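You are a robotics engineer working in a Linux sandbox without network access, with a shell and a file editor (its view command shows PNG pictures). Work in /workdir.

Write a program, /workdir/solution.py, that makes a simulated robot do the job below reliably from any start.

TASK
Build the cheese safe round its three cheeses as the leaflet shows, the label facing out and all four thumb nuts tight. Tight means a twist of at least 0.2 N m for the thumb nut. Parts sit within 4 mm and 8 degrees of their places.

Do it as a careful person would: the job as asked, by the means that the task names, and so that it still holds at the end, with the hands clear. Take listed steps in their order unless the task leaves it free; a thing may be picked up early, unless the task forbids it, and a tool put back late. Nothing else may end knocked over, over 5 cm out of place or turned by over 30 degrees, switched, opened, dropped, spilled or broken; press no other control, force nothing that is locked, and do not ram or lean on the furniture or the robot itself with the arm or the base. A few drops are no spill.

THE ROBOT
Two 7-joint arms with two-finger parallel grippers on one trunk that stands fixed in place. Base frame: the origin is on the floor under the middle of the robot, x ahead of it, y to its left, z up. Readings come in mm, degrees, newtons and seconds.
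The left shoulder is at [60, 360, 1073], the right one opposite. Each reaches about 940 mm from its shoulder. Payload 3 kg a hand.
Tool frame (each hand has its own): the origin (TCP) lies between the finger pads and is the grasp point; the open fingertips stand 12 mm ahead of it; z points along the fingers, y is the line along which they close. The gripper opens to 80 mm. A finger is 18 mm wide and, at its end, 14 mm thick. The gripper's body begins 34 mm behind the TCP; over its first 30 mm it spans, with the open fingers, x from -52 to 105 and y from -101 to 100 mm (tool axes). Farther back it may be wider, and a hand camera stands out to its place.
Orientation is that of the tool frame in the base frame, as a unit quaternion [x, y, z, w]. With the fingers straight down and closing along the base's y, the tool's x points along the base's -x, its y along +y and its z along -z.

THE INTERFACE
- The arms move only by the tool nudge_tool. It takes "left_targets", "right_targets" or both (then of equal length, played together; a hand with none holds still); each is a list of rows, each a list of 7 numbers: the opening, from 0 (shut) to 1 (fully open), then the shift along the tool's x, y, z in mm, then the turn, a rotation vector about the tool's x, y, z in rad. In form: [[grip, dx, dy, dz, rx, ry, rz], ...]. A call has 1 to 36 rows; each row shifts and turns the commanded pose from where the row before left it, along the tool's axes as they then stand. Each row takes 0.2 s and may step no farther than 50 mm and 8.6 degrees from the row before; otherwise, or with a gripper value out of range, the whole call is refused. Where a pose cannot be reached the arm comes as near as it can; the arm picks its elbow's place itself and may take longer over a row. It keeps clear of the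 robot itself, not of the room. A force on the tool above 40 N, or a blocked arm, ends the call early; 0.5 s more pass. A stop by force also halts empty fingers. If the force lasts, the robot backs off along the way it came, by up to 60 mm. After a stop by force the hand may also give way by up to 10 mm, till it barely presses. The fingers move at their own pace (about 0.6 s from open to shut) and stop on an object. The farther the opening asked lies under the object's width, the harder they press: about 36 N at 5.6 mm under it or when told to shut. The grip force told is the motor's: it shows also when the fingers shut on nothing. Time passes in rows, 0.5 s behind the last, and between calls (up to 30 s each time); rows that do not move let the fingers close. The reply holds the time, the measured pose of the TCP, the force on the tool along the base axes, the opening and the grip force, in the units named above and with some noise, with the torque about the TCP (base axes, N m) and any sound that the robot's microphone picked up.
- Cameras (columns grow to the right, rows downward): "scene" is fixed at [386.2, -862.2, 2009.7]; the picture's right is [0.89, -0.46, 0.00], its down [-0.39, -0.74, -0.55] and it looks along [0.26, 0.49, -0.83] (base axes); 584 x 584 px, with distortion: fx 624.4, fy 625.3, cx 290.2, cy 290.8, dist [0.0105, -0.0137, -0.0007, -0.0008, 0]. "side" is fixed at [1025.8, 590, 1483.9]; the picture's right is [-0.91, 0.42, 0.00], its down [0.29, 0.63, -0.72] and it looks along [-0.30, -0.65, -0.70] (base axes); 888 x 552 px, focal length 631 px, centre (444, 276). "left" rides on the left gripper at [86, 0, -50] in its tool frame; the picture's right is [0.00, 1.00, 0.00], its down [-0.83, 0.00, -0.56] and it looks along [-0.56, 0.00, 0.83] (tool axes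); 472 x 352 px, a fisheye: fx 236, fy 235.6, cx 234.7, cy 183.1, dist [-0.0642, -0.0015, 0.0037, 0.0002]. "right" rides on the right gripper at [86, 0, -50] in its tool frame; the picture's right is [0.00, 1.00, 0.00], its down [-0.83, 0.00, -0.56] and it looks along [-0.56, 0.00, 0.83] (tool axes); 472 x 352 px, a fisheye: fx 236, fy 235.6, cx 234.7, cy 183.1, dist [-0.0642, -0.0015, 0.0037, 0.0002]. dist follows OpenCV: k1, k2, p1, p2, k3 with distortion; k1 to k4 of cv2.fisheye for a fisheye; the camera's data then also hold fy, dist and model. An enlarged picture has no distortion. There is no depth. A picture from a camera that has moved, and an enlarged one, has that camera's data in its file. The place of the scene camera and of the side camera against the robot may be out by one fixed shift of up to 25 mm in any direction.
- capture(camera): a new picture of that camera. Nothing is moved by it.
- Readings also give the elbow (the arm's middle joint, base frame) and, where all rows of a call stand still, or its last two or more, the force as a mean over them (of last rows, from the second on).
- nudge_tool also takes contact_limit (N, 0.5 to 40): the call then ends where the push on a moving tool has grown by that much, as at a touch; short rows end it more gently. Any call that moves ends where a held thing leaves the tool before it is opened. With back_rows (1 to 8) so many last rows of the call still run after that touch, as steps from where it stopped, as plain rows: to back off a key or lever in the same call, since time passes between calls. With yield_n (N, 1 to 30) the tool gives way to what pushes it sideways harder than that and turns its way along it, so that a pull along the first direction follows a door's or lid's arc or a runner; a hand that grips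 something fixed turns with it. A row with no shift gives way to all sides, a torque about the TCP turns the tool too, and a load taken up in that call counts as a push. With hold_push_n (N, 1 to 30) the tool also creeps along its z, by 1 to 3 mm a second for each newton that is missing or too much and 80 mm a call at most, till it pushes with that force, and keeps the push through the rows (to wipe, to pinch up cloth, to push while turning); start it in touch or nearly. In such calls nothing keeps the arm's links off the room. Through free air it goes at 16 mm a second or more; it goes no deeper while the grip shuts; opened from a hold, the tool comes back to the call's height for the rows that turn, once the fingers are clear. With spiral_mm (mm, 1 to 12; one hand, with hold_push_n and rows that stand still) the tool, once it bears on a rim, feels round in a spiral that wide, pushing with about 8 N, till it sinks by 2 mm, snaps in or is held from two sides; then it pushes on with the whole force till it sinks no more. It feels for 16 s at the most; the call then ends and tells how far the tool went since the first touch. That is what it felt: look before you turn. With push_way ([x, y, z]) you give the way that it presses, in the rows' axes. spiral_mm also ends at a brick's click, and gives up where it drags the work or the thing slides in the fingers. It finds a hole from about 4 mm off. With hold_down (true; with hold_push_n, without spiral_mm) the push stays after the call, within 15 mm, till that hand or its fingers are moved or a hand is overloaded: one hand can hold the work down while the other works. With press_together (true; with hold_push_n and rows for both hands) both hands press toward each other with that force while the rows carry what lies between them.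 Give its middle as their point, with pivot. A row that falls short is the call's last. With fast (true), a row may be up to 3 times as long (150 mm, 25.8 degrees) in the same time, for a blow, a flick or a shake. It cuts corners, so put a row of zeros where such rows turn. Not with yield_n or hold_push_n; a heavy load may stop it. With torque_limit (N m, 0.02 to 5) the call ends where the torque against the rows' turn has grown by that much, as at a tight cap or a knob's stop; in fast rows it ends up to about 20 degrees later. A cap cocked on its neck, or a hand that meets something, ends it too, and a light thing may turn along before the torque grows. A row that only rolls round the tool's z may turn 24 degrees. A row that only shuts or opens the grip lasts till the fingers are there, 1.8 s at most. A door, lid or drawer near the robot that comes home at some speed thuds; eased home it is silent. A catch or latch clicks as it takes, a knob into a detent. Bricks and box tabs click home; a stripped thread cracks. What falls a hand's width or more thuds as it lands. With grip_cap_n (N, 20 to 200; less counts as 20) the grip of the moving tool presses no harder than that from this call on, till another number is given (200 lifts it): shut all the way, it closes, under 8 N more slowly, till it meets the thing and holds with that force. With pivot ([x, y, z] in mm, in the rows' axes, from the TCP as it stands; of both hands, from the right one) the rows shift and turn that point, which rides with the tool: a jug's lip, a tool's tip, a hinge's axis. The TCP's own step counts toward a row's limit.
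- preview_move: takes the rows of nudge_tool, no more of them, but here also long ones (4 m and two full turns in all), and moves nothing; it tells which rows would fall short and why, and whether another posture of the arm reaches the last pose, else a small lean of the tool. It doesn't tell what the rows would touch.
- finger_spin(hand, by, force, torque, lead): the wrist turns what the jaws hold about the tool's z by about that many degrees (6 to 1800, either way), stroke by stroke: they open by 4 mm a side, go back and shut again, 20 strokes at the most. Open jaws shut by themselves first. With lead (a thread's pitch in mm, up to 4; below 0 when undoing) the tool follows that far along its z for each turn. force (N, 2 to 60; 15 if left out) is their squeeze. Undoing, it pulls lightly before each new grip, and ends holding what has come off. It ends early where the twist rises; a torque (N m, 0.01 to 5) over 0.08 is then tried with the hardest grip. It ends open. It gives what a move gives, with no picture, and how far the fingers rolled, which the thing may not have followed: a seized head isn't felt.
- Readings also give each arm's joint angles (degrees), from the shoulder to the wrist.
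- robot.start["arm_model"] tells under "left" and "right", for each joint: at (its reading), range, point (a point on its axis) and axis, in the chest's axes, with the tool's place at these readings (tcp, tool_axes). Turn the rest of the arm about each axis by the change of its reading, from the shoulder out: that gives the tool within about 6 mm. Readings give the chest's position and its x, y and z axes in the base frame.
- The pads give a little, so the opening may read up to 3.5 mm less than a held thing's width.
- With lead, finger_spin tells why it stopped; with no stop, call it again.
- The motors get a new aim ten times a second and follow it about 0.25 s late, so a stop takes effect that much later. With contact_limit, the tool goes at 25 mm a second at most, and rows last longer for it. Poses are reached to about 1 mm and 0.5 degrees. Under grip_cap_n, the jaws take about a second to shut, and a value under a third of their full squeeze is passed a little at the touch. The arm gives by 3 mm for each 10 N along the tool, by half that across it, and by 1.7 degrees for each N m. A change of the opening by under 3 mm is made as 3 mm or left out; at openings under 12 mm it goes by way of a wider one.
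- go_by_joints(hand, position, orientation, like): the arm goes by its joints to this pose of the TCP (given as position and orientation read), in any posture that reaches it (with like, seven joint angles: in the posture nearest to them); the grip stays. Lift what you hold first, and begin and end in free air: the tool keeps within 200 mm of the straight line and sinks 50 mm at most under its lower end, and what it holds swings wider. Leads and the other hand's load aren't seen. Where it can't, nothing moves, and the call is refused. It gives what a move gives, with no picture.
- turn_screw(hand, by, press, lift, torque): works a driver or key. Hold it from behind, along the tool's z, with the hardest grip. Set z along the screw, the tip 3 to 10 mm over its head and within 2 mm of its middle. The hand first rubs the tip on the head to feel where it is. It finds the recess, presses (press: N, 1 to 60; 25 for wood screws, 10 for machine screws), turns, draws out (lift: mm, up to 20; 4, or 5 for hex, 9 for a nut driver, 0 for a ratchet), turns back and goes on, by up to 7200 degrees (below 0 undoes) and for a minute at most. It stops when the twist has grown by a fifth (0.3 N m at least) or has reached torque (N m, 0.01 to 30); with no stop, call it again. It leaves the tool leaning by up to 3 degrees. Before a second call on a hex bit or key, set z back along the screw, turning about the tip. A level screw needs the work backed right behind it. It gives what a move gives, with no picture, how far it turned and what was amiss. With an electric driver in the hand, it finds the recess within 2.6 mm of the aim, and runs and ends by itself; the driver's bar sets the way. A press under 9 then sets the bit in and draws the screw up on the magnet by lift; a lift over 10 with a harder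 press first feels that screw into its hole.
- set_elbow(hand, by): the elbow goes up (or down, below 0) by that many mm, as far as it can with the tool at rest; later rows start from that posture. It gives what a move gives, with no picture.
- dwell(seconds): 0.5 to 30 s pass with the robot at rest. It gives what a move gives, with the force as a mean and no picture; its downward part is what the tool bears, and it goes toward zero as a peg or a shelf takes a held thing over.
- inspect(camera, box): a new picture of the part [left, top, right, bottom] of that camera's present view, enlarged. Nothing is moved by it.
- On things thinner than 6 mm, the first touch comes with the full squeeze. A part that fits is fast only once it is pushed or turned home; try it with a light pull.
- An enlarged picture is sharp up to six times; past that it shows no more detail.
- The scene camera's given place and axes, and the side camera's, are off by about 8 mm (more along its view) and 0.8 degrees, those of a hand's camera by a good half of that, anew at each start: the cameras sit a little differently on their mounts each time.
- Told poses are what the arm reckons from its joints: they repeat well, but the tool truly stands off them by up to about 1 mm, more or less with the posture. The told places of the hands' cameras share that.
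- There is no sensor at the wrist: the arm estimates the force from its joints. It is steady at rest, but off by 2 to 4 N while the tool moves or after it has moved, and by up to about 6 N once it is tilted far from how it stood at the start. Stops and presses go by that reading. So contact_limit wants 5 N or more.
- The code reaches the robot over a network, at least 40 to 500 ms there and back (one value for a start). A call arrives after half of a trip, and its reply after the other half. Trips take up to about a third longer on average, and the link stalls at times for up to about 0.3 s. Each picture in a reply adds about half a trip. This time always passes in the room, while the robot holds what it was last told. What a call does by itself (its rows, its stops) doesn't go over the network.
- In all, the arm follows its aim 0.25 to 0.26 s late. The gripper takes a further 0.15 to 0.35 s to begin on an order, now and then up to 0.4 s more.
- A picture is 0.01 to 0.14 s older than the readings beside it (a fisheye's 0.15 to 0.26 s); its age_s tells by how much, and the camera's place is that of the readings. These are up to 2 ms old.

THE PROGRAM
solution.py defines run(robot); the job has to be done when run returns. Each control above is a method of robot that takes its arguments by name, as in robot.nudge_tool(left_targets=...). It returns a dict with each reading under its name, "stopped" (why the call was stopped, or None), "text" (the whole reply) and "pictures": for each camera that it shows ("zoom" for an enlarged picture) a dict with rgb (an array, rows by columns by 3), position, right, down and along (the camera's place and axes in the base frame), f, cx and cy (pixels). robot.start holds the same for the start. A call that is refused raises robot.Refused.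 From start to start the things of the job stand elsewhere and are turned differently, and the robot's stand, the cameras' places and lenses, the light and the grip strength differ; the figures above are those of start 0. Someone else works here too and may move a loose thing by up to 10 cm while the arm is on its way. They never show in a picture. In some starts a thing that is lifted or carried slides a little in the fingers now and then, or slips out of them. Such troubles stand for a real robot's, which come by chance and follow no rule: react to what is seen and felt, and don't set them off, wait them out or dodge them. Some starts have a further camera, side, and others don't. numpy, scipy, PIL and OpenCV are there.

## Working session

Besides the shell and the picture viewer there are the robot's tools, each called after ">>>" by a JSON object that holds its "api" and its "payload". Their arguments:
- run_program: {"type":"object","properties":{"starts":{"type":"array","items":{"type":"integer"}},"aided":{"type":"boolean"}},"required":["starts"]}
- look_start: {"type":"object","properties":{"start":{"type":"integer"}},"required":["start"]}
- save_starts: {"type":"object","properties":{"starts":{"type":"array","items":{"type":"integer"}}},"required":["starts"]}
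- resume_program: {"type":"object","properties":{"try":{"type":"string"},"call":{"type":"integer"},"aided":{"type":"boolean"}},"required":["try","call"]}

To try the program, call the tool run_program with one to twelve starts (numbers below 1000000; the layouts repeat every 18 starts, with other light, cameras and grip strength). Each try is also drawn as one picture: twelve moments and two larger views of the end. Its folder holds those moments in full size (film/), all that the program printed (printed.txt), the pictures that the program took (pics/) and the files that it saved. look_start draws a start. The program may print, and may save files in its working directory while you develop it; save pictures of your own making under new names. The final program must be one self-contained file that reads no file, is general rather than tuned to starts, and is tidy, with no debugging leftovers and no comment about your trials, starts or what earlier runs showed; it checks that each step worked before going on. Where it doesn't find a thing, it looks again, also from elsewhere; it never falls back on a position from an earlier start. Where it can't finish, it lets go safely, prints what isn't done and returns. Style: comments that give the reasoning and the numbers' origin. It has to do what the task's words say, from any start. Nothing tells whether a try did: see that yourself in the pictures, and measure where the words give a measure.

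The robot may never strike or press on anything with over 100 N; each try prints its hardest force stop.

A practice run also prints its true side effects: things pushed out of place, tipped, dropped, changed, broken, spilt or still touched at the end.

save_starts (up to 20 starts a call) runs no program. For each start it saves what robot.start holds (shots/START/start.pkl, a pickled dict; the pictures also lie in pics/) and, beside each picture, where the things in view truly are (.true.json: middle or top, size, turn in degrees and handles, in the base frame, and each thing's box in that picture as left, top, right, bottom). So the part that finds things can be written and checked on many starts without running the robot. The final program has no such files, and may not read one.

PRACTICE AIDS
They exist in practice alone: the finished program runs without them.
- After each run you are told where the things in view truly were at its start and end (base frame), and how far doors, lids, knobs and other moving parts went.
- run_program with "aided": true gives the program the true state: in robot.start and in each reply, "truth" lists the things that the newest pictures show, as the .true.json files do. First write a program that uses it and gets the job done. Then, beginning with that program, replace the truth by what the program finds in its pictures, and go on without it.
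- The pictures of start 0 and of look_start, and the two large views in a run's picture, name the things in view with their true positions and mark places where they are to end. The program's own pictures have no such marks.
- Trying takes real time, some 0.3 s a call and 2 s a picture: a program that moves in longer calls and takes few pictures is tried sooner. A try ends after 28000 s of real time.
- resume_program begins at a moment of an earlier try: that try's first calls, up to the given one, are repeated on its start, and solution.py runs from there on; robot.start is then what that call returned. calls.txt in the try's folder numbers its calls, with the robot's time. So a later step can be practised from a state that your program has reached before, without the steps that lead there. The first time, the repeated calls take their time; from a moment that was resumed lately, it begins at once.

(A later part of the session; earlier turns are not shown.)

```bash
cd /workdir; cat dev/geo.py dev/shapes.py dev/arms.py
```

```text
from contextlib import suppress
from functools import partial

import cv2
import numpy as np
from scipy.ndimage import gaussian_filter1d
from scipy.sparse import coo_matrix
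from scipy.sparse.csgraph import dijkstra
from scipy.spatial import cKDTree
from scipy.spatial.transform import Rotation

# ----------------------------------------------------------------------------
# Poses: 4 x 4 matrices in the base frame, mm
# ----------------------------------------------------------------------------

UP = np.array([0.0, 0.0, 1.0])


def frame(position=(0, 0, 0), axes=np.eye(3)):
    pose = np.eye(4)
    pose[:3, :3], pose[:3, 3] = axes, position
    return pose


def turn(axis, degrees):
    return frame(axes=Rotation.from_euler(axis, degrees, degrees=True).as_matrix())


def shift(x=0.0, y=0.0, z=0.0):
    return frame((x, y, z))


def placed(x, y, z, yaw):
    return shift(x, y, z) @ turn("z", yaw)


def from_step(step):
    """The pose of a small step: three shifts, then a rotation vector."""
    return frame(step[:3], Rotation.from_rotvec(step[3:]).as_matrix())


def to_step(pose):
    return np.r_[pose[:3, 3], Rotation.from_matrix(pose[:3, :3]).as_rotvec()]


def inverse(pose):
    return frame(-pose[:3, :3].T @ pose[:3, 3], pose[:3, :3].T)


def apply(pose, points):
    return np.asarray(points, float) @ pose[:3, :3].T + pose[:3, 3]


def wrap(degrees):
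    return (degrees + 180.0) % 360.0 - 180.0


def yaw_of(pose):
    return float(np.degrees(np.arctan2(pose[1, 0], pose[0, 0])))


def tilt_of(pose):
    return float(np.degrees(np.arccos(np.clip(pose[2, 2], -1, 1))))


def gap(a, b):
    """Distance (mm) and angle (degrees) between two poses."""
    step = to_step(inverse(a) @ b)
    return float(np.linalg.norm(step[:3])), float(np.degrees(np.linalg.norm(step[3:])))


def between(a, b, share):
    return a @ from_step(share * to_step(inverse(a) @ b))


def corners(low, high):
    return np.array([[x, y, z] for x in (low[0], high[0]) for y in (low[1], high[1])
                     for z in (low[2], high[2])], float)


# ----------------------------------------------------------------------------
# The parts. Sizes are measured from enlarged pictures; each part's origin is
# the middle of its underside.
# ----------------------------------------------------------------------------

TABLE = 740.0                       # height of the table top
TABLE_AREA = ((550, -750), (990, 550))   # its usable part; the leaflet stands behind
FLOOR, DECK, ROD_TOP = 14.0, 20.0, 166.0  # base: recess and sockets, top face, rod tips
RODS = [(95, 70), (-95, 70), (95, -70), (-95, -70)]
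POST_HEIGHT, PANEL_HEIGHT, SLAT_TOP = 130.0, 123.0, 10.8
GROOVE = 7.0                        # from a post's middle to the floor of a groove
RAIL = 109.0                        # a panel's top rail begins at this height
EAVES = FLOOR + POST_HEIGHT         # the roof lies on the posts
ROOF = 10.0                         # its thickness
SLATE_TOP, STAND_FLOOR = 8.0, 8.0   # what the cheeses and the panels stand on at first


def outline(points, z):
    return [((*a, z), (*b, z)) for a, b in zip(points, points[1:] + points[:1])]


def rectangle(half_x, half_y, z, at=(0, 0)):
    return outline([(at[0] + sx * half_x, at[1] + sy * half_y)
                    for sx, sy in ((-1, -1), (1, -1), (1, 1), (-1, 1))], z)


def circle(radius, z, at=(0, 0)):
    angles = np.arange(16) * np.pi / 8
    return outline([(at[0] + radius * np.cos(a), at[1] + radius * np.sin(a)) for a in angles], z)


def block(half_x, half_y, low, high, at=(0, 0)):
    return (at[0] - half_x, at[1] - half_y, low), (at[0] + half_x, at[1] + half_y, high)


def uprights(points, low, high):
    return [((*p, low), (*p, high)) for p in points]


def block_edges(half_x, half_y, low, high, at=(0, 0)):
    foot = rectangle(half_x, half_y, low, at)
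    return foot + rectangle(half_x, half_y, high, at) + uprights([a[:2] for a, _ in foot], low, high)


def along_edges(edges, spacing):
    """Points on the edges, with the edges' directions there."""
    points, directions = [np.zeros((0, 3))], [np.zeros((0, 3))]
    for a, b in np.array(edges, float):
        length = np.linalg.norm(b - a)
        count = max(1, round(length / spacing))
        points.append(a + np.outer((np.arange(count) + 0.5) / count, b - a))
        directions.append(np.tile((b - a) / length, (count, 1)))
    return np.vstack(points), np.vstack(directions)


def lattice(low, high, spacing):
    ticks = [np.linspace(a, b, int(np.ceil((b - a) / spacing)) + 1) for a, b in zip(low, high)]
    return np.stack(np.meshgrid(*ticks, indexing="ij"), -1).reshape(-1, len(ticks))


def skin_of(boxes, spacing=7.0):
    """Points on the faces of boxes; they stand for them in clearance checks."""
    points = []
    for low, high in boxes:
        inner = lattice(low, high, spacing)
        points.append(inner[(np.isclose(inner, low) | np.isclose(inner, high)).any(1)])
    return np.vstack(points)


class Shape:
    """Boxes hide things and are in the way, edges are what a picture shows.
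    Rounds are turned bodies (x, y, [(radius, z), ...]), seen by their outline.
    `face_edges` lie on a thin part's faces and run together when it is seen edge-on.
    `top` is the height of the face seen from above, `bore` the radius kept
    clear of its dark middle, `period` the turn after which it looks the same."""

    def __init__(self, boxes=(), edges=(), rounds=(), face_edges=(), spacing=5.0,
                 top=None, colour=None, bore=0.0, period=180):
        self.boxes = np.array(boxes, float).reshape(-1, 2, 3)
        self.points, self.directions = along_edges(edges, spacing)
        self.on_faces = along_edges(face_edges, spacing)
        self.spacing, self.top, self.colour, self.bore, self.period = spacing, top, colour, bore, period
        angles = np.arange(40) * np.pi / 20
        self.rounds = [np.array([(x + r * np.cos(a), y + r * np.sin(a), z)
                                 for r, z in profile for a in angles]) for x, y, profile in rounds]
        around = [(body.min(0), body.max(0)) for body in self.rounds]
        self.bulk = np.array(list(self.boxes) + around)
        self.low, self.high = self.bulk[:, 0].min(0), self.bulk[:, 1].max(0)
        self.skin = skin_of(self.bulk)

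    def seen_from(self, eye):
        """Edge points and directions for an eye at this place of the shape's frame."""
        points, directions = [self.points], [self.directions]
        if abs(eye[1]) > 25:
            points.append(self.on_faces[0])
            directions.append(self.on_faces[1])
        for body in self.rounds:
            rays = body - eye
            ahead = rays.mean(0) / np.linalg.norm(rays.mean(0))
            across = np.linalg.svd(ahead[None])[2][1:]
            flat = rays @ across.T / np.maximum(rays @ ahead, 1.0)[:, None]
            rim = body[cv2.convexHull((1000 * flat).astype(np.float32), returnPoints=False)[:, 0]]
            more = along_edges(list(zip(rim, np.roll(rim, -1, 0))), self.spacing)
            points.append(more[0])
            directions.append(more[1])
        return np.vstack(points), np.vstack(directions)


class RodEnd(Shape):
    """Only the two flanks count: the rings of a rod's tip and of its hole are too easily mixed up."""

    def seen_from(self, eye):
        points, directions = super().seen_from(eye)
        flanks = np.abs(directions[:, 2]) > 0.9
        return points[flanks], directions[flanks]


def base_shape():
    """A board's foot is lost in its shadow, so only the top's edges count."""
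    edges = rectangle(118, 93, DECK) + rectangle(87.25, 46.35, DECK)
    for rod in RODS:
        edges += rectangle(13.9, 13.9, DECK, rod)
    rods = [(*rod, [(2.7, FLOOR), (2.8, ROD_TOP - 1), (2, ROD_TOP)]) for rod in RODS]
    return Shape([block(118, 93, 0, DECK)], edges, rods, top=DECK, colour="wood")


def rack_shape():
    boxes = [block(78, 45, 0, SLAT_TOP)]
    edges = [((-76, y, SLAT_TOP), (76, y, SLAT_TOP))
             for slat in range(6) for y in (15.4 * slat - 45, 15.4 * slat - 32)]
    for end in (-82, 82):
        boxes.append(block(4, 45, 0, 28, (end, 0)))
        edges += block_edges(3.85, 44.85, 0, 27.7, (end, 0))    # the bars' edges are eased
    return Shape(boxes, edges, top=SLAT_TOP, colour="pale wood")


def post_section(half=13, groove=4):
    """The grooves, 8 wide and 6 deep, lie in the +x and +y faces."""
    return [(-half, -half), (half, -half), (half, -groove), (GROOVE, -groove), (GROOVE, groove), (half, groove),
            (half, half), (groove, half), (groove, GROOVE), (-groove, GROOVE), (-groove, half), (-half, half)]


def post_top_shape():
    """Only the top face, with its eased edges: among the walls the rest of a post misleads more than it tells."""
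    return Shape([block(13, 13, -1, 0)], outline(post_section(12.85, 4.1), 0) + circle(4.1, 0), spacing=1.2)


def post_shape():
    section = post_section()
    edges = outline(section, POST_HEIGHT) + circle(4.05, POST_HEIGHT) + outline(section, 0)
    edges += uprights([p for p in section if 13 in np.abs(p)], 0, POST_HEIGHT)
    pieces = [(-13, -13, 7, 7), (7, -13, 13, -4), (-13, 7, -4, 13), (4, 4, 13, 13)]
    boxes = [((a, b, 0), (c, d, POST_HEIGHT)) for a, b, c, d in pieces]
    return Shape(boxes, edges, spacing=2.5, top=POST_HEIGHT, colour="wood", bore=6.0, period=360)


def panel_shape(half, colour):
    """A frame 6 thick with rails of 14 and stiles of 20; the gauze hides nothing."""
    boxes = [block(half, 3, 0, 14), block(half, 3, RAIL, PANEL_HEIGHT),
             block(10, 3, 14, RAIL, (10 - half, 0)), block(10, 3, 14, RAIL, (half - 10, 0))]
    # Seen edge-on, only the corners and the top rail's joint tell how high it is: more points there.
    marks = [((x, y - 0.25, z), (x, y + 0.25, z))
             for x in (-half, half) for z in (0, RAIL, PANEL_HEIGHT) for y in np.linspace(-1.8, 1.8, 7)]
    edges = block_edges(half, 3.2, 0, PANEL_HEIGHT)     # the bright wood bleeds over its edges by 0.2 mm
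    return Shape(boxes, edges + marks, face_edges=block_edges(half - 20, 3, 14, RAIL),
                 spacing=4.0, top=PANEL_HEIGHT, colour=colour)


def roof_shape():
    edges = rectangle(118, 93, ROOF)
    for rod in RODS:
        edges += circle(4.0, ROOF, rod)
    return Shape([block(118, 93, 0, ROOF), block(45, 8, ROOF, 34)], edges, top=ROOF, colour="wood")


def turned_shape(profile, top, colour):
    return Shape(rounds=[(0, 0, profile)], spacing=2.0, top=top, colour=colour)


SHAPES = {
    "base": base_shape(),
    "rack": rack_shape(),
    "post": post_shape(),
    "post top": post_top_shape(),
    "roof": roof_shape(),
    "long panel": panel_shape(87, "cream"),
    "short panel": panel_shape(62, "cream"),
    "labelled panel": panel_shape(87, "blue"),
    "nut": turned_shape([(11.7, 0), (12.3, 0.6), (12.3, 12.8), (10.4, 15.2), (6, 17.3), (1, 18)], 13.0, "brass"),
    "goat cheese": turned_shape([(18.5, 0), (21.3, 3), (22.4, 10), (22.4, 18), (21, 27), (18, 30.5)], 20.0, "white"),
    "washed cheese": turned_shape([(19, 0), (21.3, 3), (22, 10), (22, 24), (21, 33), (18, 36)], 22.0, "orange"),
    "ashed cheese": turned_shape([(20, 0), (22, 3), (21.5, 8), (13.5, 44), (10, 47.5)], 22.0, "grey"),
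    "slate": Shape([block(115, 35, 0, SLATE_TOP)], rectangle(115, 35, SLATE_TOP), top=SLATE_TOP, colour="dark"),
    "stand": Shape([block(53, 34, 0, 32)]),     # the piece of the stand under one panel
    "rod end": RodEnd(rounds=[(0, 0, [(2.95, -9), (2.95, -2)])], spacing=0.5),
}


class Part:
    """A thing with its pose: in the base frame, or in the tool frame of the hand that holds it."""

    def __init__(self, kind, pose, hand=None, shape=None):
        self.kind, self.pose, self.hand = kind, pose, hand
        self.shape = shape or SHAPES[kind]
        self.home = None        # where it last stood on the table, once it has been taken
        self.seat = None        # its pose on the base, once it is built in

    @property
    def place(self):
        return self.pose[:3, 3]


def hand_boxes(opening):
    """The gripper in its tool frame: fingertips, fingers, body, wrist, a box
    on its back, and the camera on its stalk."""
    boxes = [block(24, 102, -48, -34), block(35, 104, -160, -48), block(46, 46, -250, -95),
             ((-52, -17, -100), (-24, 17, -40)), ((24, -6, -105), (85, 6, -56)), ((74, -13, -80), (110, 13, -39))]
    for side in (-1, 1):
        boxes.append(block(9, 7, -6, 12, (0, side * (opening / 2 + 7))))
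        boxes.append(block(10.5, 10, -20, -6, (0, side * (opening / 2 + 11))))
        boxes.append(block(10.5, 13, -34, -20, (0, side * (opening / 2 + 14))))
    return np.array(boxes, float)


# ----------------------------------------------------------------------------
# The arms
# ----------------------------------------------------------------------------

class Mishap(Exception):
    """Something did not go as planned; the step looks again and starts over."""


def tool_pose(x, y, z, yaw, tilt=0.0, lean=0.0):
    """Fingers down with the camera's side heading to `yaw`, then tilted about
    the tool's y and leaned about its x. These six numbers are a 'stance'."""
    return placed(x, y, z, yaw) @ turn("x", 180) @ turn("y", tilt) @ turn("x", lean)


class Arm:
    def __init__(self, name, start):
        self.name, self.side = name, 1 if name == "left" else -1
        self.shoulder = np.array([60.0, 360.0 * self.side, 1073.0])
        # Out of the other arm's way, and 600 mm from the shoulder: at about 520 the upper arm stands upright,
        # where the first and third joints lose their hold on each other.
        self.rest = tool_pose(640, 470, 1020, 180) if name == "left" else tool_pose(630, -540, 1020, 180)
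        self.held = self.grip = None
        self.opening = 80.0         # as asked; `width` is as measured
        self.read(start)
        self.camera = Camera(name, start["pictures"][name], self.pose)

    def read(self, reply, rows=None):
        """`aim` is the commanded pose, from which the next rows count. The tool sticks and slips
        about it by 0.4 mm at random, so after rows that ran through, a reading corrects it only in part."""
        axes = Rotation.from_quat(reply[self.name + "_orientation"]).as_matrix()
        self.pose = frame(reply[self.name + "_position"], axes)
        self.width = reply[self.name + "_gripper_width"]
        self.squeeze = reply[self.name + "_grip_force"]
        self.force = np.array(reply[self.name + "_contact_force"])
        self.joints = reply[self.name + "_joint angles"]
        if rows is None:
            self.aim = self.pose
        else:
            for row in rows:
                self.aim = self.aim @ from_step(np.array(row[1:]))
            self.aim = between(self.aim, self.pose, 0.6 if np.abs(self.force).max() < 4 else 0.0)

    def pinches(self, grip):
        """Is something of the grip's width between the fingers? The pads give by up to 3.5 mm."""
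        return grip.width - 4.5 < self.width < grip.width + 2.5 and self.squeeze > 2

    def easy_yaw(self, place):
        """The middle of the 310 degrees that the wrist can turn through there."""
        x, y = np.asarray(place)[:2] - self.shoulder[:2]
        return 180 + np.degrees(np.arctan2(y, x)) - 45 * self.side

    def twist(self, pose):
        return wrap(yaw_of(pose) - self.easy_yaw(pose[:3, 3]))

    def stance(self, pose):
        _, pitch, roll = Rotation.from_matrix(pose[:3, :3]).as_euler("ZYX", degrees=True)
        return np.r_[pose[:3, 3], self.easy_yaw(pose[:3, 3]) + self.twist(pose), -pitch, wrap(roll - 180)]

    def spare_reach(self, places, fingers=-UP):
        """From the arm model: the wrist's middle lies 207 mm behind the TCP and
        88 mm aside, and stays within 719 mm of the shoulder."""
        wrist = places - 207 * fingers - self.shoulder
        return 719 - np.hypot(wrist @ fingers, np.linalg.norm(np.cross(wrist, fingers), axis=-1) - 88)

    def reaches(self, pose, spare=8.0):
        return self.spare_reach(pose[:3, 3], pose[:3, 2]) >= spare and abs(self.twist(pose)) < 145

    def is_at_ease(self, pose):
        """Neither nearly stretched nor near the upright."""
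        return self.reaches(pose, 15) and np.linalg.norm((pose[:3, 3] - self.shoulder)[:2]) > 575

    def within_reach(self, pose, spare=4.0):
        """The pose, drawn level towards the shoulder as far as need be."""
        inward = (self.shoulder - pose[:3, 3]) * (1, 1, 0)
        poses = (frame(share * inward) @ pose for share in np.arange(0, 0.6, 0.004))
        return next((p for p in poses if self.spare_reach(p[:3, 3], p[:3, 2]) >= spare), pose)

    def climb(self, pose, height):
        """Poses from this one up to a height, straight up as far as the arm is long enough."""
        rise = max(height - pose[2, 3], 0)
        return [pose] + [self.within_reach(shift(z=z) @ pose) for z in np.linspace(0, rise, int(rise / 44 + 1.99))[1:]]

    def route(self, poses, step, degrees):
        """Poses from here through the given ones, no more than a step apart."""
        route, stance = [self.aim], self.stance(self.aim)
        for pose in poses:
            way = self.stance(pose) - stance
            count = int(np.ceil(max(np.linalg.norm(way[:3]) / step, np.linalg.norm(way[3:]) / degrees, 1e-6)))
            route += [tool_pose(*(stance + way * (i + 1) / count)) for i in range(count)]
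            stance = stance + way
        return route

    def rows(self, poses, step, degrees=8.0):
        route = self.route(poses, step, degrees)
        return [[self.opening / 80, *map(float, to_step(inverse(a) @ b))] for a, b in zip(route, route[1:])]

    def still(self, count):
        return [[self.opening / 80] + [0.0] * 6] * count

    def roll(self, degrees, step=23.9):
        """Rows that only roll about the fingers, clockwise from above; they may be 24 degrees long."""
        count = max(1, int(np.ceil(abs(degrees) / step)))
        return [[self.opening / 80] + [0.0] * 5 + [float(np.radians(degrees / count))]] * count


class Rig:
    """Moves and pictures; keeps the arms' readings up to date."""

    def __init__(self, robot):
        self.robot = robot
        self.left, self.right = self.arms = Arm("left", robot.start), Arm("right", robot.start)

    def play(self, rows, **options):
        """Play {arm: rows} together. Returns why they were stopped, if they were."""
        count = max(map(len, rows.values()))
        for first in range(0, count, 36):
            now = {arm: (own + arm.still(count - len(own)))[first:first + 36] for arm, own in rows.items()}
            reply = self.robot.nudge_tool(**{arm.name + "_targets": own for arm, own in now.items()}, **options)
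            stopped = reply["stopped"] or next((key for key in reply if "out of reach" in key), None)
            for arm, own in now.items():
                arm.read(reply, None if stopped else own)
            if stopped:
                return stopped
        return None

    def move(self, routes, step=45.0, settle=0):
        """Move {arm: poses} through free air; `settle` still rows let the arms come to rest."""
        stopped = self.play({arm: arm.rows(poses, step) + arm.still(settle) for arm, poses in routes.items()})
        if stopped:
            raise Mishap(stopped)
        for arm, poses in routes.items():
            distance, angle = gap(arm.pose, poses[-1])
            if distance > 6 or angle > 3:
                raise Mishap(f"the {arm.name} arm ended {distance:.0f} mm and {angle:.0f} degrees off its aim")

    def picture(self, arm):
        picture = self.robot.capture(camera=arm.name)["pictures"][arm.name]
        return View(picture, arm.camera, arm.width)

    def enlarged(self, arm, points, margin=6.0):
        """An enlarged picture round these points and `margin` mm more, or None if they are out of view."""
        lens = arm.camera.lens
        seen = apply(inverse(arm.pose @ arm.camera.mount), points)
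        seen = seen[seen[:, 2] > np.cos(np.radians(52)) * np.linalg.norm(seen, axis=1)]
        if not len(seen):
            return None
        pixels = to_pixels(lens, seen)
        border = margin * lens["f"] / np.linalg.norm(seen, axis=1)[:, None]
        low, high = (pixels - border).min(0), (pixels + border).max(0)
        # Six times is the most that shows more detail: a box of 472 / 6 pixels.
        half = np.maximum((high - low) / 2, 39)
        size = np.array([472, 352])
        box = np.r_[np.maximum((low + high) / 2 - half, 0), np.minimum((low + high) / 2 + half, size)]
        if (box[2:] - box[:2]).min() < 20:
            return None
        picture = self.robot.inspect(camera=arm.name, box=[int(b) for b in box])["pictures"]["zoom"]
        return View(picture, arm.camera, arm.width)
```

```bash
cd /workdir; cat dev/vision.py dev/finder.py
```

```text
# ----------------------------------------------------------------------------
# Pictures, and fitting the parts' edges to them
# ----------------------------------------------------------------------------

def nominal_mount():
    """The hand camera's frame (right, down, along) in the tool frame."""
    c, s = np.cos(np.radians(34.2)), np.sin(np.radians(34.2))
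    return frame((86, 0, -50), np.array([[0, 1, 0], [-c, 0, -s], [-s, 0, c]]).T)


def spread(x, y, z, rx, ry, rz):
    """Standard deviations of a step, given in mm and degrees."""
    return np.r_[x, y, z, np.radians([rx, ry, rz])]


# How far a pose may be from the guess. A standing thing is free in its plane;
# a held one can sink and swing between the pads (tool axes).
STANDING = spread(10, 10, 0.3, 0.1, 0.1, 10)
STANDING_ROUND = spread(10, 10, 0.3, 0.1, 0.1, 0.01)
LYING = spread(10, 10, 10, 3, 3, 3)
GRIPPED = spread(0.4, 0.5, 4, 0.4, 5, 0.4)
SWUNG = spread(0.1, 0.5, 0.1, 0.4, 5, 0.4)
SEATED = spread(3, 3, 3, 1, 1, 3)
GRIPPED_ROUND = spread(2, 0.7, 3, 0.5, 3, 0.01)
SUNK = spread(0.01, 0.7, 3, 0.01, 0.01, 0.01)   # of a nut the fingers leave too little in view to tell more
ACROSS_PADS = spread(0.01, 0.7, 0.01, 0.8, 0.01, 0.5)
IN_SOCKET = spread(3, 3, 0.5, 0.1, 0.1, 2)
HELD_OUT = spread(10, 1.5, 6, 0.7, 5, 0.7)      # a panel in the other hand, in its own axes
UNBOUND = spread(20, 20, 10, 2, 2, 10)
MOUNT_ERROR = spread(5, 5, 5, 0.6, 0.6, 0.6)        # as the robot's description gives it
ARM_ERROR = spread(0.3, 0.3, 0.3, 0.06, 0.06, 0.06)  # told against true pose, view by view


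def told_pose(picture):
    return frame(picture["position"], np.column_stack([picture["right"], picture["down"], picture["along"]]))


class Camera:
    def __init__(self, hand, picture, tool):
        self.hand = hand
        self.lens = {key: value for key, value in picture.items() if key != "rgb"}
        self.told_mount = inverse(tool) @ told_pose(picture)
        self.mount = nominal_mount()    # the true one, once calibrated
        self.table_tone = None      # the table's colour in it, as a white balance


def to_pixels(lens, points):
    """Project points that are given in the camera's frame."""
    x, y, z = points.T
    if lens.get("model") == "fisheye":
        radius = np.maximum(np.hypot(x, y), 1e-9)
        angle = np.minimum(np.arctan2(radius, z), 1.6)
        scale = angle * np.polyval(np.r_[np.array(lens["dist"])[::-1], 1.0], angle ** 2) / radius
    else:
        scale = 1 / np.maximum(z, 1e-3)
    return np.column_stack([lens["cx"] + lens["f"] * scale * x,
                            lens["cy"] + lens.get("fy", lens["f"]) * scale * y])


def blocked(eye, points, boxes):
    """Which lines of sight from the eye to the points pass through one of the boxes?"""
    if not len(boxes) or not len(points):
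        return np.zeros(len(points), bool)
    rays = points - eye
    rays = np.where(np.abs(rays) < 1e-9, 1e-9, rays)[:, None]
    a, b = (boxes[:, 0] - eye) / rays, (boxes[:, 1] - eye) / rays
    enter, leave = np.minimum(a, b).max(2), np.maximum(a, b).min(2)
    return ((enter < leave) & (enter < 1) & (leave > 0)).any(1)


def grown(boxes, by):
    return boxes + np.array([[-by], [by]])


class View:
    """One picture of a hand camera. The arm creeps by half a millimetre after
    a move, so the tool's pose is taken from the picture's own data."""

    def __init__(self, picture, camera, opening):
        self.lens = {key: value for key, value in picture.items() if key != "rgb"}
        self.rgb = cv2.GaussianBlur(picture["rgb"].astype(np.float32), (0, 0), 0.7)
        self.camera, self.tool = camera, told_pose(picture) @ inverse(camera.told_mount)
        self.error = np.eye(4)      # how far the tool truly stood off its told pose
        boxes = hand_boxes(opening)
        self.fingers = grown(np.r_[boxes[:1], boxes[6:]], 1.0)

    def eye(self):
        return self.tool @ self.error @ self.camera.mount

    def seen_pose(self, part):
        """The part's pose in the camera's frame."""
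        if part.hand == self.camera.hand:
            return inverse(self.camera.mount) @ part.pose
        return inverse(self.eye()) @ part.pose

    def shows(self, points):
        """Which points (camera frame) lie in the picture and clear of the hand?"""
        pixels = to_pixels(self.lens, points)
        height, width = self.rgb.shape[:2]
        good = (points[:, 2] > 5) & (pixels > 3).all(1) & (pixels < (width - 4, height - 4)).all(1)
        # The lens gives a round picture, 60 degrees to each side.
        good &= points[:, 2] > np.cos(np.radians(57)) * np.linalg.norm(points, axis=1)
        mount = self.camera.mount
        good[good] = ~blocked(mount[:3, 3], apply(mount, points[good]), self.fingers)
        return good

    def usable(self, pixels):
        """Which pixels show the room rather than the hand or the lens's black corners?"""
        mask = np.zeros(self.rgb.shape[:2], np.uint8)
        mask[3:-3, 3:-3] = 1
        if self.lens.get("model") == "fisheye":
            rows, columns = np.indices(mask.shape)
            mask &= np.hypot(columns - self.lens["cx"], rows - self.lens["cy"]) < 0.93 * self.lens["f"]
        for low, high in self.fingers:
            seen = apply(inverse(self.camera.mount), lattice(low, high, 12))
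            outline = to_pixels(self.lens, seen[seen[:, 2] > 8]).astype(np.int32)
            cv2.fillConvexPoly(mask, cv2.convexHull(outline), 0)
        pixels = pixels.astype(np.float32)
        return cv2.remap(mask, pixels[..., 0], pixels[..., 1], cv2.INTER_NEAREST)

    def colours(self, pixels):
        pixels = np.asarray(pixels, np.float32)
        return cv2.remap(self.rgb, pixels[..., 0], pixels[..., 1], cv2.INTER_LINEAR,
                         borderMode=cv2.BORDER_REPLICATE)


def step_jacobian(points, gradients):
    """How gradient . point changes with a small step of the points' frame."""
    return np.hstack([gradients, np.cross(points, gradients)])


class Trace:
    """The edge points of one part that one view can show, and how strong an
    edge the picture has at each distance across them."""

    def __init__(self, view, part, others, reach):
        self.view, self.part = view, part
        pose = view.seen_pose(part)
        eye = inverse(pose)[:3, 3]
        points, directions = part.shape.seen_from(eye)
        keep = view.shows(apply(pose, points))
        keep[keep] = ~blocked(eye, points[keep], grown(part.shape.boxes, -0.35))
        for other in others:
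            if other is not part and keep.any():
                into = inverse(view.seen_pose(other))
                keep[keep] = ~blocked(into[:3, 3], apply(into @ pose, points[keep]), other.shape.bulk)
        rays = points - eye
        keep &= np.linalg.norm(np.cross(rays, directions), axis=1) > 0.2 * np.linalg.norm(rays, axis=1)
        self.points, directions = points[keep], directions[keep]
        self.count = len(self.points)
        if not self.count:
            return
        seen = apply(pose, self.points)
        self.pixels = to_pixels(view.lens, seen)
        tangents = to_pixels(view.lens, apply(pose, self.points + 0.1 * directions)) - self.pixels
        tangents /= np.linalg.norm(tangents, axis=1)[:, None]
        self.normals = tangents[:, ::-1] * (1, -1)
        self.scale = view.lens["f"] / np.linalg.norm(seen, axis=1)      # pixels per mm
        width = int(min(reach * np.median(self.scale), 90)) + 3
        self.pitch = 0.5 if width < 25 else 1.0
        offsets = np.arange(-width, width + 0.1, self.pitch)
        across = self.pixels[:, None] + offsets[None, :, None] * self.normals[:, None]
        profile = sum(view.colours(across + k * tangents[:, None]) for k in (-1.5, 0, 1.5)) / 3
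        # Contrast per pixel against the brightness there, so that shade and exposure don't count.
        change = np.linalg.norm(profile[:, 2:] - profile[:, :-2], axis=2) / (2 * self.pitch)
        self.strength = change / (np.linalg.norm(profile[:, 1:-1], axis=2) + 30)
        self.offsets = offsets[1:-1]

    def pick_edges(self, reach):
        """Take the likeliest edge within about `reach` mm of each point."""
        s, rows = self.strength, np.arange(self.count)
        peak = np.zeros_like(s)
        peak[:, 1:-1] = (s[:, 1:-1] >= s[:, 2:]) & (s[:, 1:-1] > s[:, :-2])
        self.window = np.maximum(reach * self.scale, 1.5)
        nearness = np.exp(-(self.offsets / self.window[:, None]) ** 2)
        best = np.argmax(peak * np.sqrt(s) * nearness, 1).clip(1, s.shape[1] - 2)
        before, at, after = s[rows, best - 1], s[rows, best], s[rows, best + 1]
        offset = self.offsets[best] + 0.5 * self.pitch * (before - after) / np.minimum(before - 2 * at + after, -1e-9)
        self.weight = peak[rows, best] * np.clip((at - 0.008) / 0.03, 0, 1)
        self.found = self.pixels + offset.clip(-99, 99)[:, None] * self.normals

    def linearise(self):
        """Misfit in pixels, and its change with steps of the part, the mount and the tool."""
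        view, part = self.view, self.part
        pose = view.seen_pose(part)
        seen = apply(pose, self.points)
        pixels = to_pixels(view.lens, seen)
        gradients = np.column_stack([((to_pixels(view.lens, seen + 0.01 * axis) - pixels) * self.normals).sum(1)
                                     for axis in np.eye(3)]) / 0.01
        mount = view.camera.mount
        in_tool = step_jacobian(apply(mount, seen), gradients @ mount[:3, :3].T)
        if part.hand == view.camera.hand:
            by_part, by_tool = in_tool, 0 * in_tool
        else:
            by_part, by_tool = step_jacobian(self.points, gradients @ pose[:3, :3]), -in_tool
        misfit = ((pixels - self.found) * self.normals).sum(1)
        return misfit, by_part, -step_jacobian(seen, gradients), by_tool


def stepped(part, pose, step):
    """Steps of a held part are taken in the tool's axes, those of others in their own."""
    return from_step(step) @ pose if part.hand else pose @ from_step(step)


def solve(traces, priors, calibrate=False):
    """Robust least squares over the parts' poses, each view's arm error and,
    on request, the cameras' mounts. priors: {part: (guess, spread)}."""
    views = list(dict.fromkeys(t.view for t in traces))
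    cameras = list(dict.fromkeys(v.camera for v in views)) if calibrate else []
    from_several_places = any(gap(view.tool, views[0].tool)[0] > 3 for view in views)
    unknowns = list(priors) + (views if from_several_places else []) + cameras
    slot = {u: slice(6 * i, 6 * i + 6) for i, u in enumerate(unknowns)}
    for _ in range(4):
        normal, right = np.zeros((6 * len(unknowns),) * 2), np.zeros(6 * len(unknowns))
        for unknown, s in slot.items():
            if unknown in priors:
                guess, sigma = priors[unknown]
                off = unknown.pose @ inverse(guess) if unknown.hand else inverse(guess) @ unknown.pose
            elif unknown in views:
                off, sigma = unknown.error, ARM_ERROR
            else:
                off, sigma = inverse(nominal_mount()) @ unknown.mount, MOUNT_ERROR
            normal[s, s] += np.diag(sigma ** -2)
            right[s] -= to_step(off) / sigma ** 2
        for trace in traces:
            misfit, *jacobians = trace.linearise()
            # Neighbouring points share their errors, so each counts as rather uncertain.
            noise = np.hypot(0.5, 0.4 * trace.scale)
            weight = trace.weight / (noise ** 2 * (1 + (2.5 * misfit / trace.window) ** 2) ** 2)
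            blocks = [(slot[u], j) for u, j in zip((trace.part, trace.view.camera, trace.view), jacobians) if u in slot]
            for s, j in blocks:
                right[s] -= j.T @ (weight * misfit)
                for t, k in blocks:
                    normal[s, t] += j.T @ (weight[:, None] * k)
        step = np.linalg.solve(normal, right)
        for unknown, s in slot.items():
            if unknown in priors:
                unknown.pose = stepped(unknown, unknown.pose, step[s])
            elif unknown in views:
                unknown.error = unknown.error @ from_step(step[s])
            else:
                unknown.mount = unknown.mount @ from_step(step[s])


def traces_of(views, parts, others, reach):
    traces = [Trace(view, part, others, 2 * reach) for view in views for part in parts]
    traces = [t for t in traces if t.count >= 8]
    for trace in traces:
        trace.pick_edges(reach)
    return traces


def snap(part, views, others, sigma, reach):
    """Try a grid of steps in the part's three freest directions and take the
    one that lays most of its edges on edges of the pictures."""
    traces = traces_of(views, [part], others, reach)
    if not traces:
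        return
    by_part = [t.linearise()[1] for t in traces]
    motion = np.sqrt(np.mean(np.vstack([j / t.scale[:, None] for j, t in zip(by_part, traces)]) ** 2, 0))
    free = np.argsort(-motion * sigma)[:3]
    limit = np.minimum(0.7 * reach / np.maximum(motion[free], 1e-9), 2.5 * sigma[free])
    counts = np.clip(np.ceil(9 * limit * motion[free] / (0.7 * reach)), 0, 9).astype(int)
    grid = np.stack(np.meshgrid(*[np.linspace(-m, m, 2 * n + 1) for m, n in zip(limit, counts)]), -1).reshape(-1, 3)
    score, total = np.zeros(len(grid)), 0
    for trace, jacobian in zip(traces, by_part):
        some = slice(None, None, 1 + trace.count // 250)
        blur = max(1, int(0.1 * reach * np.median(trace.scale) / trace.pitch))
        strength = trace.strength[some] / (trace.strength[some] + 0.04)
        strength = cv2.blur(cv2.dilate(strength, np.ones((1, 2 * (blur // 2) + 1))), (2 * blur + 1, 1))
        index = (grid @ jacobian[some][:, free].T - trace.offsets[0]) / trace.pitch
        index = np.rint(index).astype(int).clip(0, strength.shape[1] - 1)
        score += strength[np.arange(len(strength)), index].sum(1)
        total += len(strength)
    step = np.zeros(6)
    step[free] = grid[np.argmax(score / total - 0.01 * ((grid / limit) ** 2).sum(1))]
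    part.pose = stepped(part, part.pose, step)


def support(traces, part):
    """The share of the part's visible edge points that lie on an edge of the pictures."""
    hits = [t.weight * (np.abs(t.linearise()[0]) < np.maximum(0.5 * t.scale, 0.7)) for t in traces if t.part is part]
    return float(np.mean(np.concatenate(hits))) if hits else 0.0


def fit(views, freedoms, others=(), reach=6.0, widths=(1.5, 0.8, 0.6)):
    """Fit parts ({part: spread}) that lie within `reach` mm of their poses. Returns each part's support."""
    others = list(dict.fromkeys([*others, *freedoms]))
    priors = {part: (part.pose, sigma) for part, sigma in freedoms.items()}
    for part, sigma in freedoms.items():
        for width in (reach, reach / 3):
            if width >= 2:
                snap(part, views, others, sigma, width)
    for width in widths:
        traces = traces_of(views, freedoms, others, width)
        solve(traces, priors)
    return {part: support(traces, part) for part in freedoms}


def fit_held(view, part, sigma, others):
    """Fit a part in the fingers. It may have sunk and swung since the last look, so several
    guesses are tried; the one that it hasn't moved wins a close call. Returns the support."""
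    last, best, most = part.pose, part.pose, 0.0
    for swing in (0, -2, 2, -4, 4, -6, 6, -9, 9) if sigma[4] > 0.01 else (0,):
        for sink in np.arange(0, 15, 3.5) if sigma[2] > 1 else (0,):
            part.pose = shift(z=sink) @ turn("y", swing) @ last
            found = fit([view], {part: sigma}, others, reach=0, widths=(2.5, 1.2, 0.6))[part]
            if found > most + 0.02:
                best, most = part.pose, found
        if most > 0.93:
            break
    part.pose = best
    return most


class EndFace:
    """A panel held by its top rail shows the camera little but one end face, as a narrow
    strip. Edge fitting can't tell there how it has sunk or swung. The shades along
    the strip's middle can: they give the angles of its foot, the rail's joint and its top."""

    PITCH = 0.05
    ANGLES = np.arange(3.0, 58.0, PITCH)    # from the tool's z, towards the fingers

    def __init__(self, view, panel):
        self.eye, self.pose = view.camera.mount[:3, 3], panel.pose
        self.end = panel.shape.high[0] * np.sign(panel.pose[0, 0])
        eye, angles = apply(inverse(panel.pose), self.eye), np.radians(self.ANGLES)
        rays = np.column_stack([-np.sin(angles), 0 * angles, np.cos(angles)]) @ panel.pose[:3, :3]
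        to_end = (self.end - eye[0]) / rays[:, 0]
        lengths = np.maximum(np.where(to_end > 0, to_end, np.inf).clip(0, 190), (PANEL_HEIGHT - eye[2]) / rays[:, 2])
        middle = (eye + rays * lengths[:, None]) * (1, 0, 1)
        pixels = np.array([to_pixels(view.lens, apply(view.seen_pose(panel), middle + (0, y, 0)))
                           for y in np.linspace(-1.2, 1.2, 9)])
        self.shade = np.log(view.colours(pixels).mean(0) + 15)
        self.slope = gaussian_filter1d(self.shade, 3, axis=0, order=1) / self.PITCH

    def angle(self, pose, height):
        x, _, z = apply(pose, (self.end, 0, height)) - self.eye
        return np.degrees(np.arctan2(-x, z))

    def foot(self):
        """Walk down the plain stile to the first change of shade by 15 % that lasts
        for 0.8 degrees. The lower rail's joint, just before it, is half as wide."""
        start = np.searchsorted(self.ANGLES, self.angle(self.pose, 0) + 11)
        for i in range(start, 20, -1):
            plain = np.median(self.shade[i + 6:i + 50], axis=0)
            if np.linalg.norm(self.shade[i - 16:i] - plain, axis=1).min() > 0.15:
                near = slice(i - 6, i + 8)
                return self.ANGLES[near][np.linalg.norm(self.slope[near], axis=1).argmax()]
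        return None

    def measured_pose(self):
        """For each sink the foot's angle gives the swing; the right sink lays the top and the joint on lines."""
        foot = self.foot()
        if foot is None:
            return None
        lines = gaussian_filter1d(np.linalg.norm(self.slope, axis=1), 4)
        best, most = None, 0.0
        for sink in np.arange(-6, 16, 0.1):
            swings = np.array([-15, -5, 0, 5, 15])
            feet = [self.angle(shift(z=sink) @ turn("y", swing) @ self.pose, 0) for swing in swings]
            pose = shift(z=sink) @ turn("y", np.interp(-foot, -np.array(feet), swings)) @ self.pose
            score = np.sqrt(np.interp([self.angle(pose, PANEL_HEIGHT), self.angle(pose, RAIL)], self.ANGLES, lines)).sum()
            if score > most:
                best, most = pose, score
        return best

    def moved_since(self, earlier):
        """By how many degrees the top and the joint have moved in the picture; the foot may be hidden."""
        low, high = np.searchsorted(self.ANGLES, [self.angle(self.pose, RAIL) - 1.5, self.angle(self.pose, PANEL_HEIGHT) + 1.5])
        shifts = np.arange(-60, 61)
        return self.PITCH * abs(shifts[np.argmax([(earlier.slope[low:high] * np.roll(self.slope, n, 0)[low:high]).sum() for n in shifts])])


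def label_side(view, panel):
    """The sign of y on the panel's labelled face. The label, 60 mm long, is white on the blue
    top rail, so on its face the rail's middle is at least half as red again as its ends."""
    pose = view.seen_pose(panel)
    side = np.sign(inverse(pose)[1, 3])
    middle, ends = (view.colours(to_pixels(view.lens, apply(pose, points))[None])[0, :, 0].mean()
                    for xs in (range(-24, 25, 3), (-46, -42, -38, 38, 42, 46))
                    for points in [[(x, 3 * side, RAIL + z) for x in xs for z in (4, 7, 10)]])
    return side if middle > 1.5 * ends else -side


# ----------------------------------------------------------------------------
# Finding parts whose places are not known
# ----------------------------------------------------------------------------

# Tone and its spread for each material, measured against the table's tone in
# the same camera, which cancels that camera's colour cast and brightness.
COLOURS = {
    "table": ((0.0, 0.0, 0.0), (0.07, 0.07, 0.9)),
    "wood": ((0.35, -0.19, -0.03), (0.07, 0.1, 0.4)),
    "pale wood": ((0.27, -0.07, 0.36), (0.08, 0.09, 0.4)),
    "cream": ((0.14, 0.11, 0.47), (0.08, 0.08, 0.35)),
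    "blue": ((-0.15, 0.31, 0.0), (0.13, 0.15, 0.5)),
    "brass": ((0.32, -0.85, 0.0), (0.2, 0.4, 0.9)),
    "white": ((0.12, 0.19, 0.62), (0.09, 0.1, 0.3)),
    "grey": ((0.11, 0.21, -0.05), (0.07, 0.08, 0.3)),
    "orange": ((0.45, -0.36, 0.26), (0.09, 0.11, 0.3)),
    "dark": ((0.11, 0.24, -0.6), (0.08, 0.1, 0.35)),
}


def tone(rgb):
    """Red against green, blue against green, and green, as logarithms."""
    red, green, blue = np.moveaxis(np.log(rgb + 4), -1, 0)
    return np.stack([red - green, blue - green, green], -1)


def learn_table_tone(view):
    """The table's tone is the commonest one where the table lies in the picture."""
    seen = apply(inverse(view.eye()), lattice((*TABLE_AREA[0], TABLE), (*TABLE_AREA[1], TABLE), 12))
    tones = tone(view.colours(to_pixels(view.lens, seen[view.shows(seen)])[None])[0])
    alike = np.linalg.norm(tones[:, None, :2] - tones[None, ::10, :2], axis=2) < 0.04
    view.camera.table_tone = np.median(tones[alike[:, alike.sum(0).argmax()]], 0)


def likeness(view, rgb, colour):
    middle, width = COLOURS[colour]
    # In a bright picture the colour's red may lie beyond what the sensor can show.
    red, blue, green = view.camera.table_tone + middle
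    expected = tone(np.minimum(np.exp(green + np.array([red, 0, blue])) - 4, 245))
    return np.exp(-0.5 * (((tone(rgb) - expected) / width) ** 2).sum(-1))


def colour_share(views, points, colour, others=()):
    """How much the points show this colour, over the views in which nothing hides them; None if none does."""
    values = []
    for view in views:
        eye = view.eye()
        seen = apply(inverse(eye), points)
        keep = view.shows(seen)
        for other in others:
            into = inverse(eye @ view.seen_pose(other))
            keep &= ~blocked(apply(into, eye[:3, 3]), apply(into, points), other.shape.bulk)
        if keep.any():
            values.append(likeness(view, view.colours(to_pixels(view.lens, seen[keep])[None])[0], colour))
    return float(np.concatenate(values).mean()) if values else None


class Overhead:
    """All views laid onto one level plane. What lies in that plane agrees
    between them; what lies above or below it smears."""

    def __init__(self, views, height, low, high, pitch, colour):
        xs, ys = np.arange(low[0], high[0], pitch), np.arange(low[1], high[1], pitch)
        self.grid = np.stack(np.meshgrid(xs, ys, height, indexing="ij"), -1)[:, :, 0]
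        size = self.grid.shape[:2]
        total, self.colour, self.edges = np.full(size, 1e-9), np.zeros(size), np.zeros((8, *size))
        for view in views:
            seen = apply(inverse(view.eye()), self.grid.reshape(-1, 3))
            pixels = to_pixels(view.lens, seen).reshape(*size, 2)
            distance = np.linalg.norm(seen, axis=1).reshape(size)
            # Near and steep views count most.
            weight = view.usable(pixels) * (seen[:, 2].reshape(size) > 5) * (view.eye()[2, 3] - height) / distance ** 4
            weight *= view.lens["f"] * 1e6
            if weight.max() <= 0:
                continue
            rgb = view.colours(pixels)
            shades = cv2.GaussianBlur(np.log(rgb + 15), (0, 0), 0.7)
            by_x, by_y = np.gradient(shades, axis=(0, 1))
            for k, angle in enumerate(np.arange(8) * np.pi / 8):
                across = np.linalg.norm(by_x * np.cos(angle) + by_y * np.sin(angle), axis=2)
                along = np.linalg.norm(by_y * np.cos(angle) - by_x * np.sin(angle), axis=2)
                strength = np.maximum(across - along, 0)
                self.edges[k] += weight * cv2.dilate(strength / (strength + 0.06), np.ones((2, 2)))
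            self.colour += weight * np.sqrt(likeness(view, rgb, colour))
            total += weight
        self.colour, self.edges = (self.colour / total) ** 2, self.edges / total


def top_face(shape, attitude):
    """Height, inner points, rim points and rim headings of the face that a part shows from above."""
    height = shape.top + attitude[2, 3]
    if not len(shape.boxes):
        headings = np.arange(24) * np.pi / 12
        rim = shape.high[0] * np.column_stack([np.cos(headings), np.sin(headings)])
        return height, np.vstack([0.7 * rim, 0.35 * rim[::2]]), rim, headings
    points, directions = apply(attitude, shape.points), shape.directions @ attitude[:3, :3].T
    inner = apply(attitude, skin_of(grown(shape.boxes, -2.0), 4.0))
    if tilt_of(attitude) > 1:
        height = points[:, 2].max()
    inner = inner[np.abs(inner[:, 2] + 2 - height) < 0.5, :2]
    inner = inner[np.linalg.norm(inner, axis=1) >= shape.bore]
    level = np.flatnonzero((np.abs(points[:, 2] - height) < 0.5) & (np.abs(directions[:, 2]) < 0.1))
    level = level[::1 + len(level) // 120]
    headings = np.arctan2(directions[level, 1], directions[level, 0]) + np.pi / 2
    return height, inner[np.linspace(0, len(inner) - 1, 41).astype(int)], points[level, :2], headings


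def candidates(views, shape, low, high, count, attitude=np.eye(4)):
    """Likely poses within an area, best first: the part's colour inside its top
    face, edges along that face's rim, and other colours round it and in its bore."""
    height, inner, rim, headings = top_face(shape, attitude)
    half = np.abs(rim).max(0)
    radius, pitch = np.linalg.norm(half), 3.0 if half.min() > 30 else 2.0
    ring = along_edges(rectangle(*(half + 7), 0), half.sum() / 8)[0][:, :2]
    border = int((radius + 12) / pitch) + 1
    plane = Overhead(views, TABLE + height, np.subtract(low, border * pitch), np.add(high, border * pitch),
                     pitch, shape.colour)
    width = plane.colour.shape[1]
    colour, edges = plane.colour.ravel(), plane.edges.reshape(8, -1)
    core = 2 * int(half.min() / pitch) + 1
    cells = np.argwhere(cv2.blur(plane.colour, (core, core))[border:-border, border:-border] > 0.15) + border
    cells = cells @ (width, 1)
    yaws = np.arange(0, shape.period, min(np.degrees(2 * pitch / radius), 10)) if len(shape.boxes) else [0.0]
    hollow = 1 - colour[cells] if shape.bore and tilt_of(attitude) < 1 else 1.0

    def at(points, yaw, among):
        return among[:, None] + np.rint(points @ turn("z", yaw)[:2, :2].T / pitch).astype(int) @ (width, 1)

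    scores = np.zeros((len(yaws), len(cells)))
    for row, yaw in zip(scores, yaws):
        filled = hollow * colour[at(inner, yaw, cells)].mean(1) * (1 - 0.8 * colour[at(ring, yaw, cells)].mean(1))
        best = np.argsort(-filled)[:1500]
        bins = np.rint((headings + np.radians(yaw)) * 8 / np.pi).astype(int) % 8
        row[best] = filled[best] * edges[bins, at(rim, yaw, cells[best])].mean(1) ** 2
    poses, places = [], plane.grid.reshape(-1, 3)[cells, :2]
    while len(poses) < count and scores.size and scores.max() > 0.003:
        row, column = np.unravel_index(scores.argmax(), scores.shape)
        pose = placed(*places[column], TABLE, yaws[row])
        poses.append(pose @ attitude)
        scores[:, (np.abs((places - places[column]) @ pose[:2, :2]) < 0.8 * half + 8).all(1)] = 0
    return poses


def nearest_turn(pose, yaw, period):
    """The same placing of a part that repeats every `period` degrees, turned as near to `yaw` as it can be."""
    return pose @ turn("z", period * round(wrap(yaw - yaw_of(pose)) / period))


def sighting(view, part):
    """The edges of a board in the view of a camera that may sit far off its told place."""
    best, best_support = None, 0.72
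    # A camera that sits higher or lower sees the board smaller or larger.
    for lift in (0, -6, 6, -12, 12, -18, 18):
        for pose in candidates([view], part.shape, part.place[:2] - 50, part.place[:2] + 50, 1, shift(z=lift)):
            seen = Part(part.kind, nearest_turn(pose, yaw_of(part.pose), 180))
            found = fit([view], {seen: UNBOUND}, reach=6, widths=(3, 2, 1.2, 0.8, 0.6))[seen]
            if found > best_support:
                best, best_support = traces_of([view], [seen], [], 0.6)[0], found
                best.part = part
        if best_support > 0.86:
            break
    return best


def calibrate(traces):
    """Find how the cameras sit on the hands from sightings of the base and the
    roof. Returns the sightings that agree with each other."""
    traces = list(traces)
    while traces:
        priors = {t.part: (t.part.pose, STANDING) for t in traces}
        for window in (300, 30, 3):
            for trace in traces:
                trace.window = window
            solve(traces, priors, calibrate=True)
        worst = max(traces, key=lambda t: np.linalg.norm(t.view.error[:3, 3]))
        if np.linalg.norm(worst.view.error[:3, 3]) < 1.0:    # the arm itself errs by up to 1 mm
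            break
        traces.remove(worst)
    return traces
```

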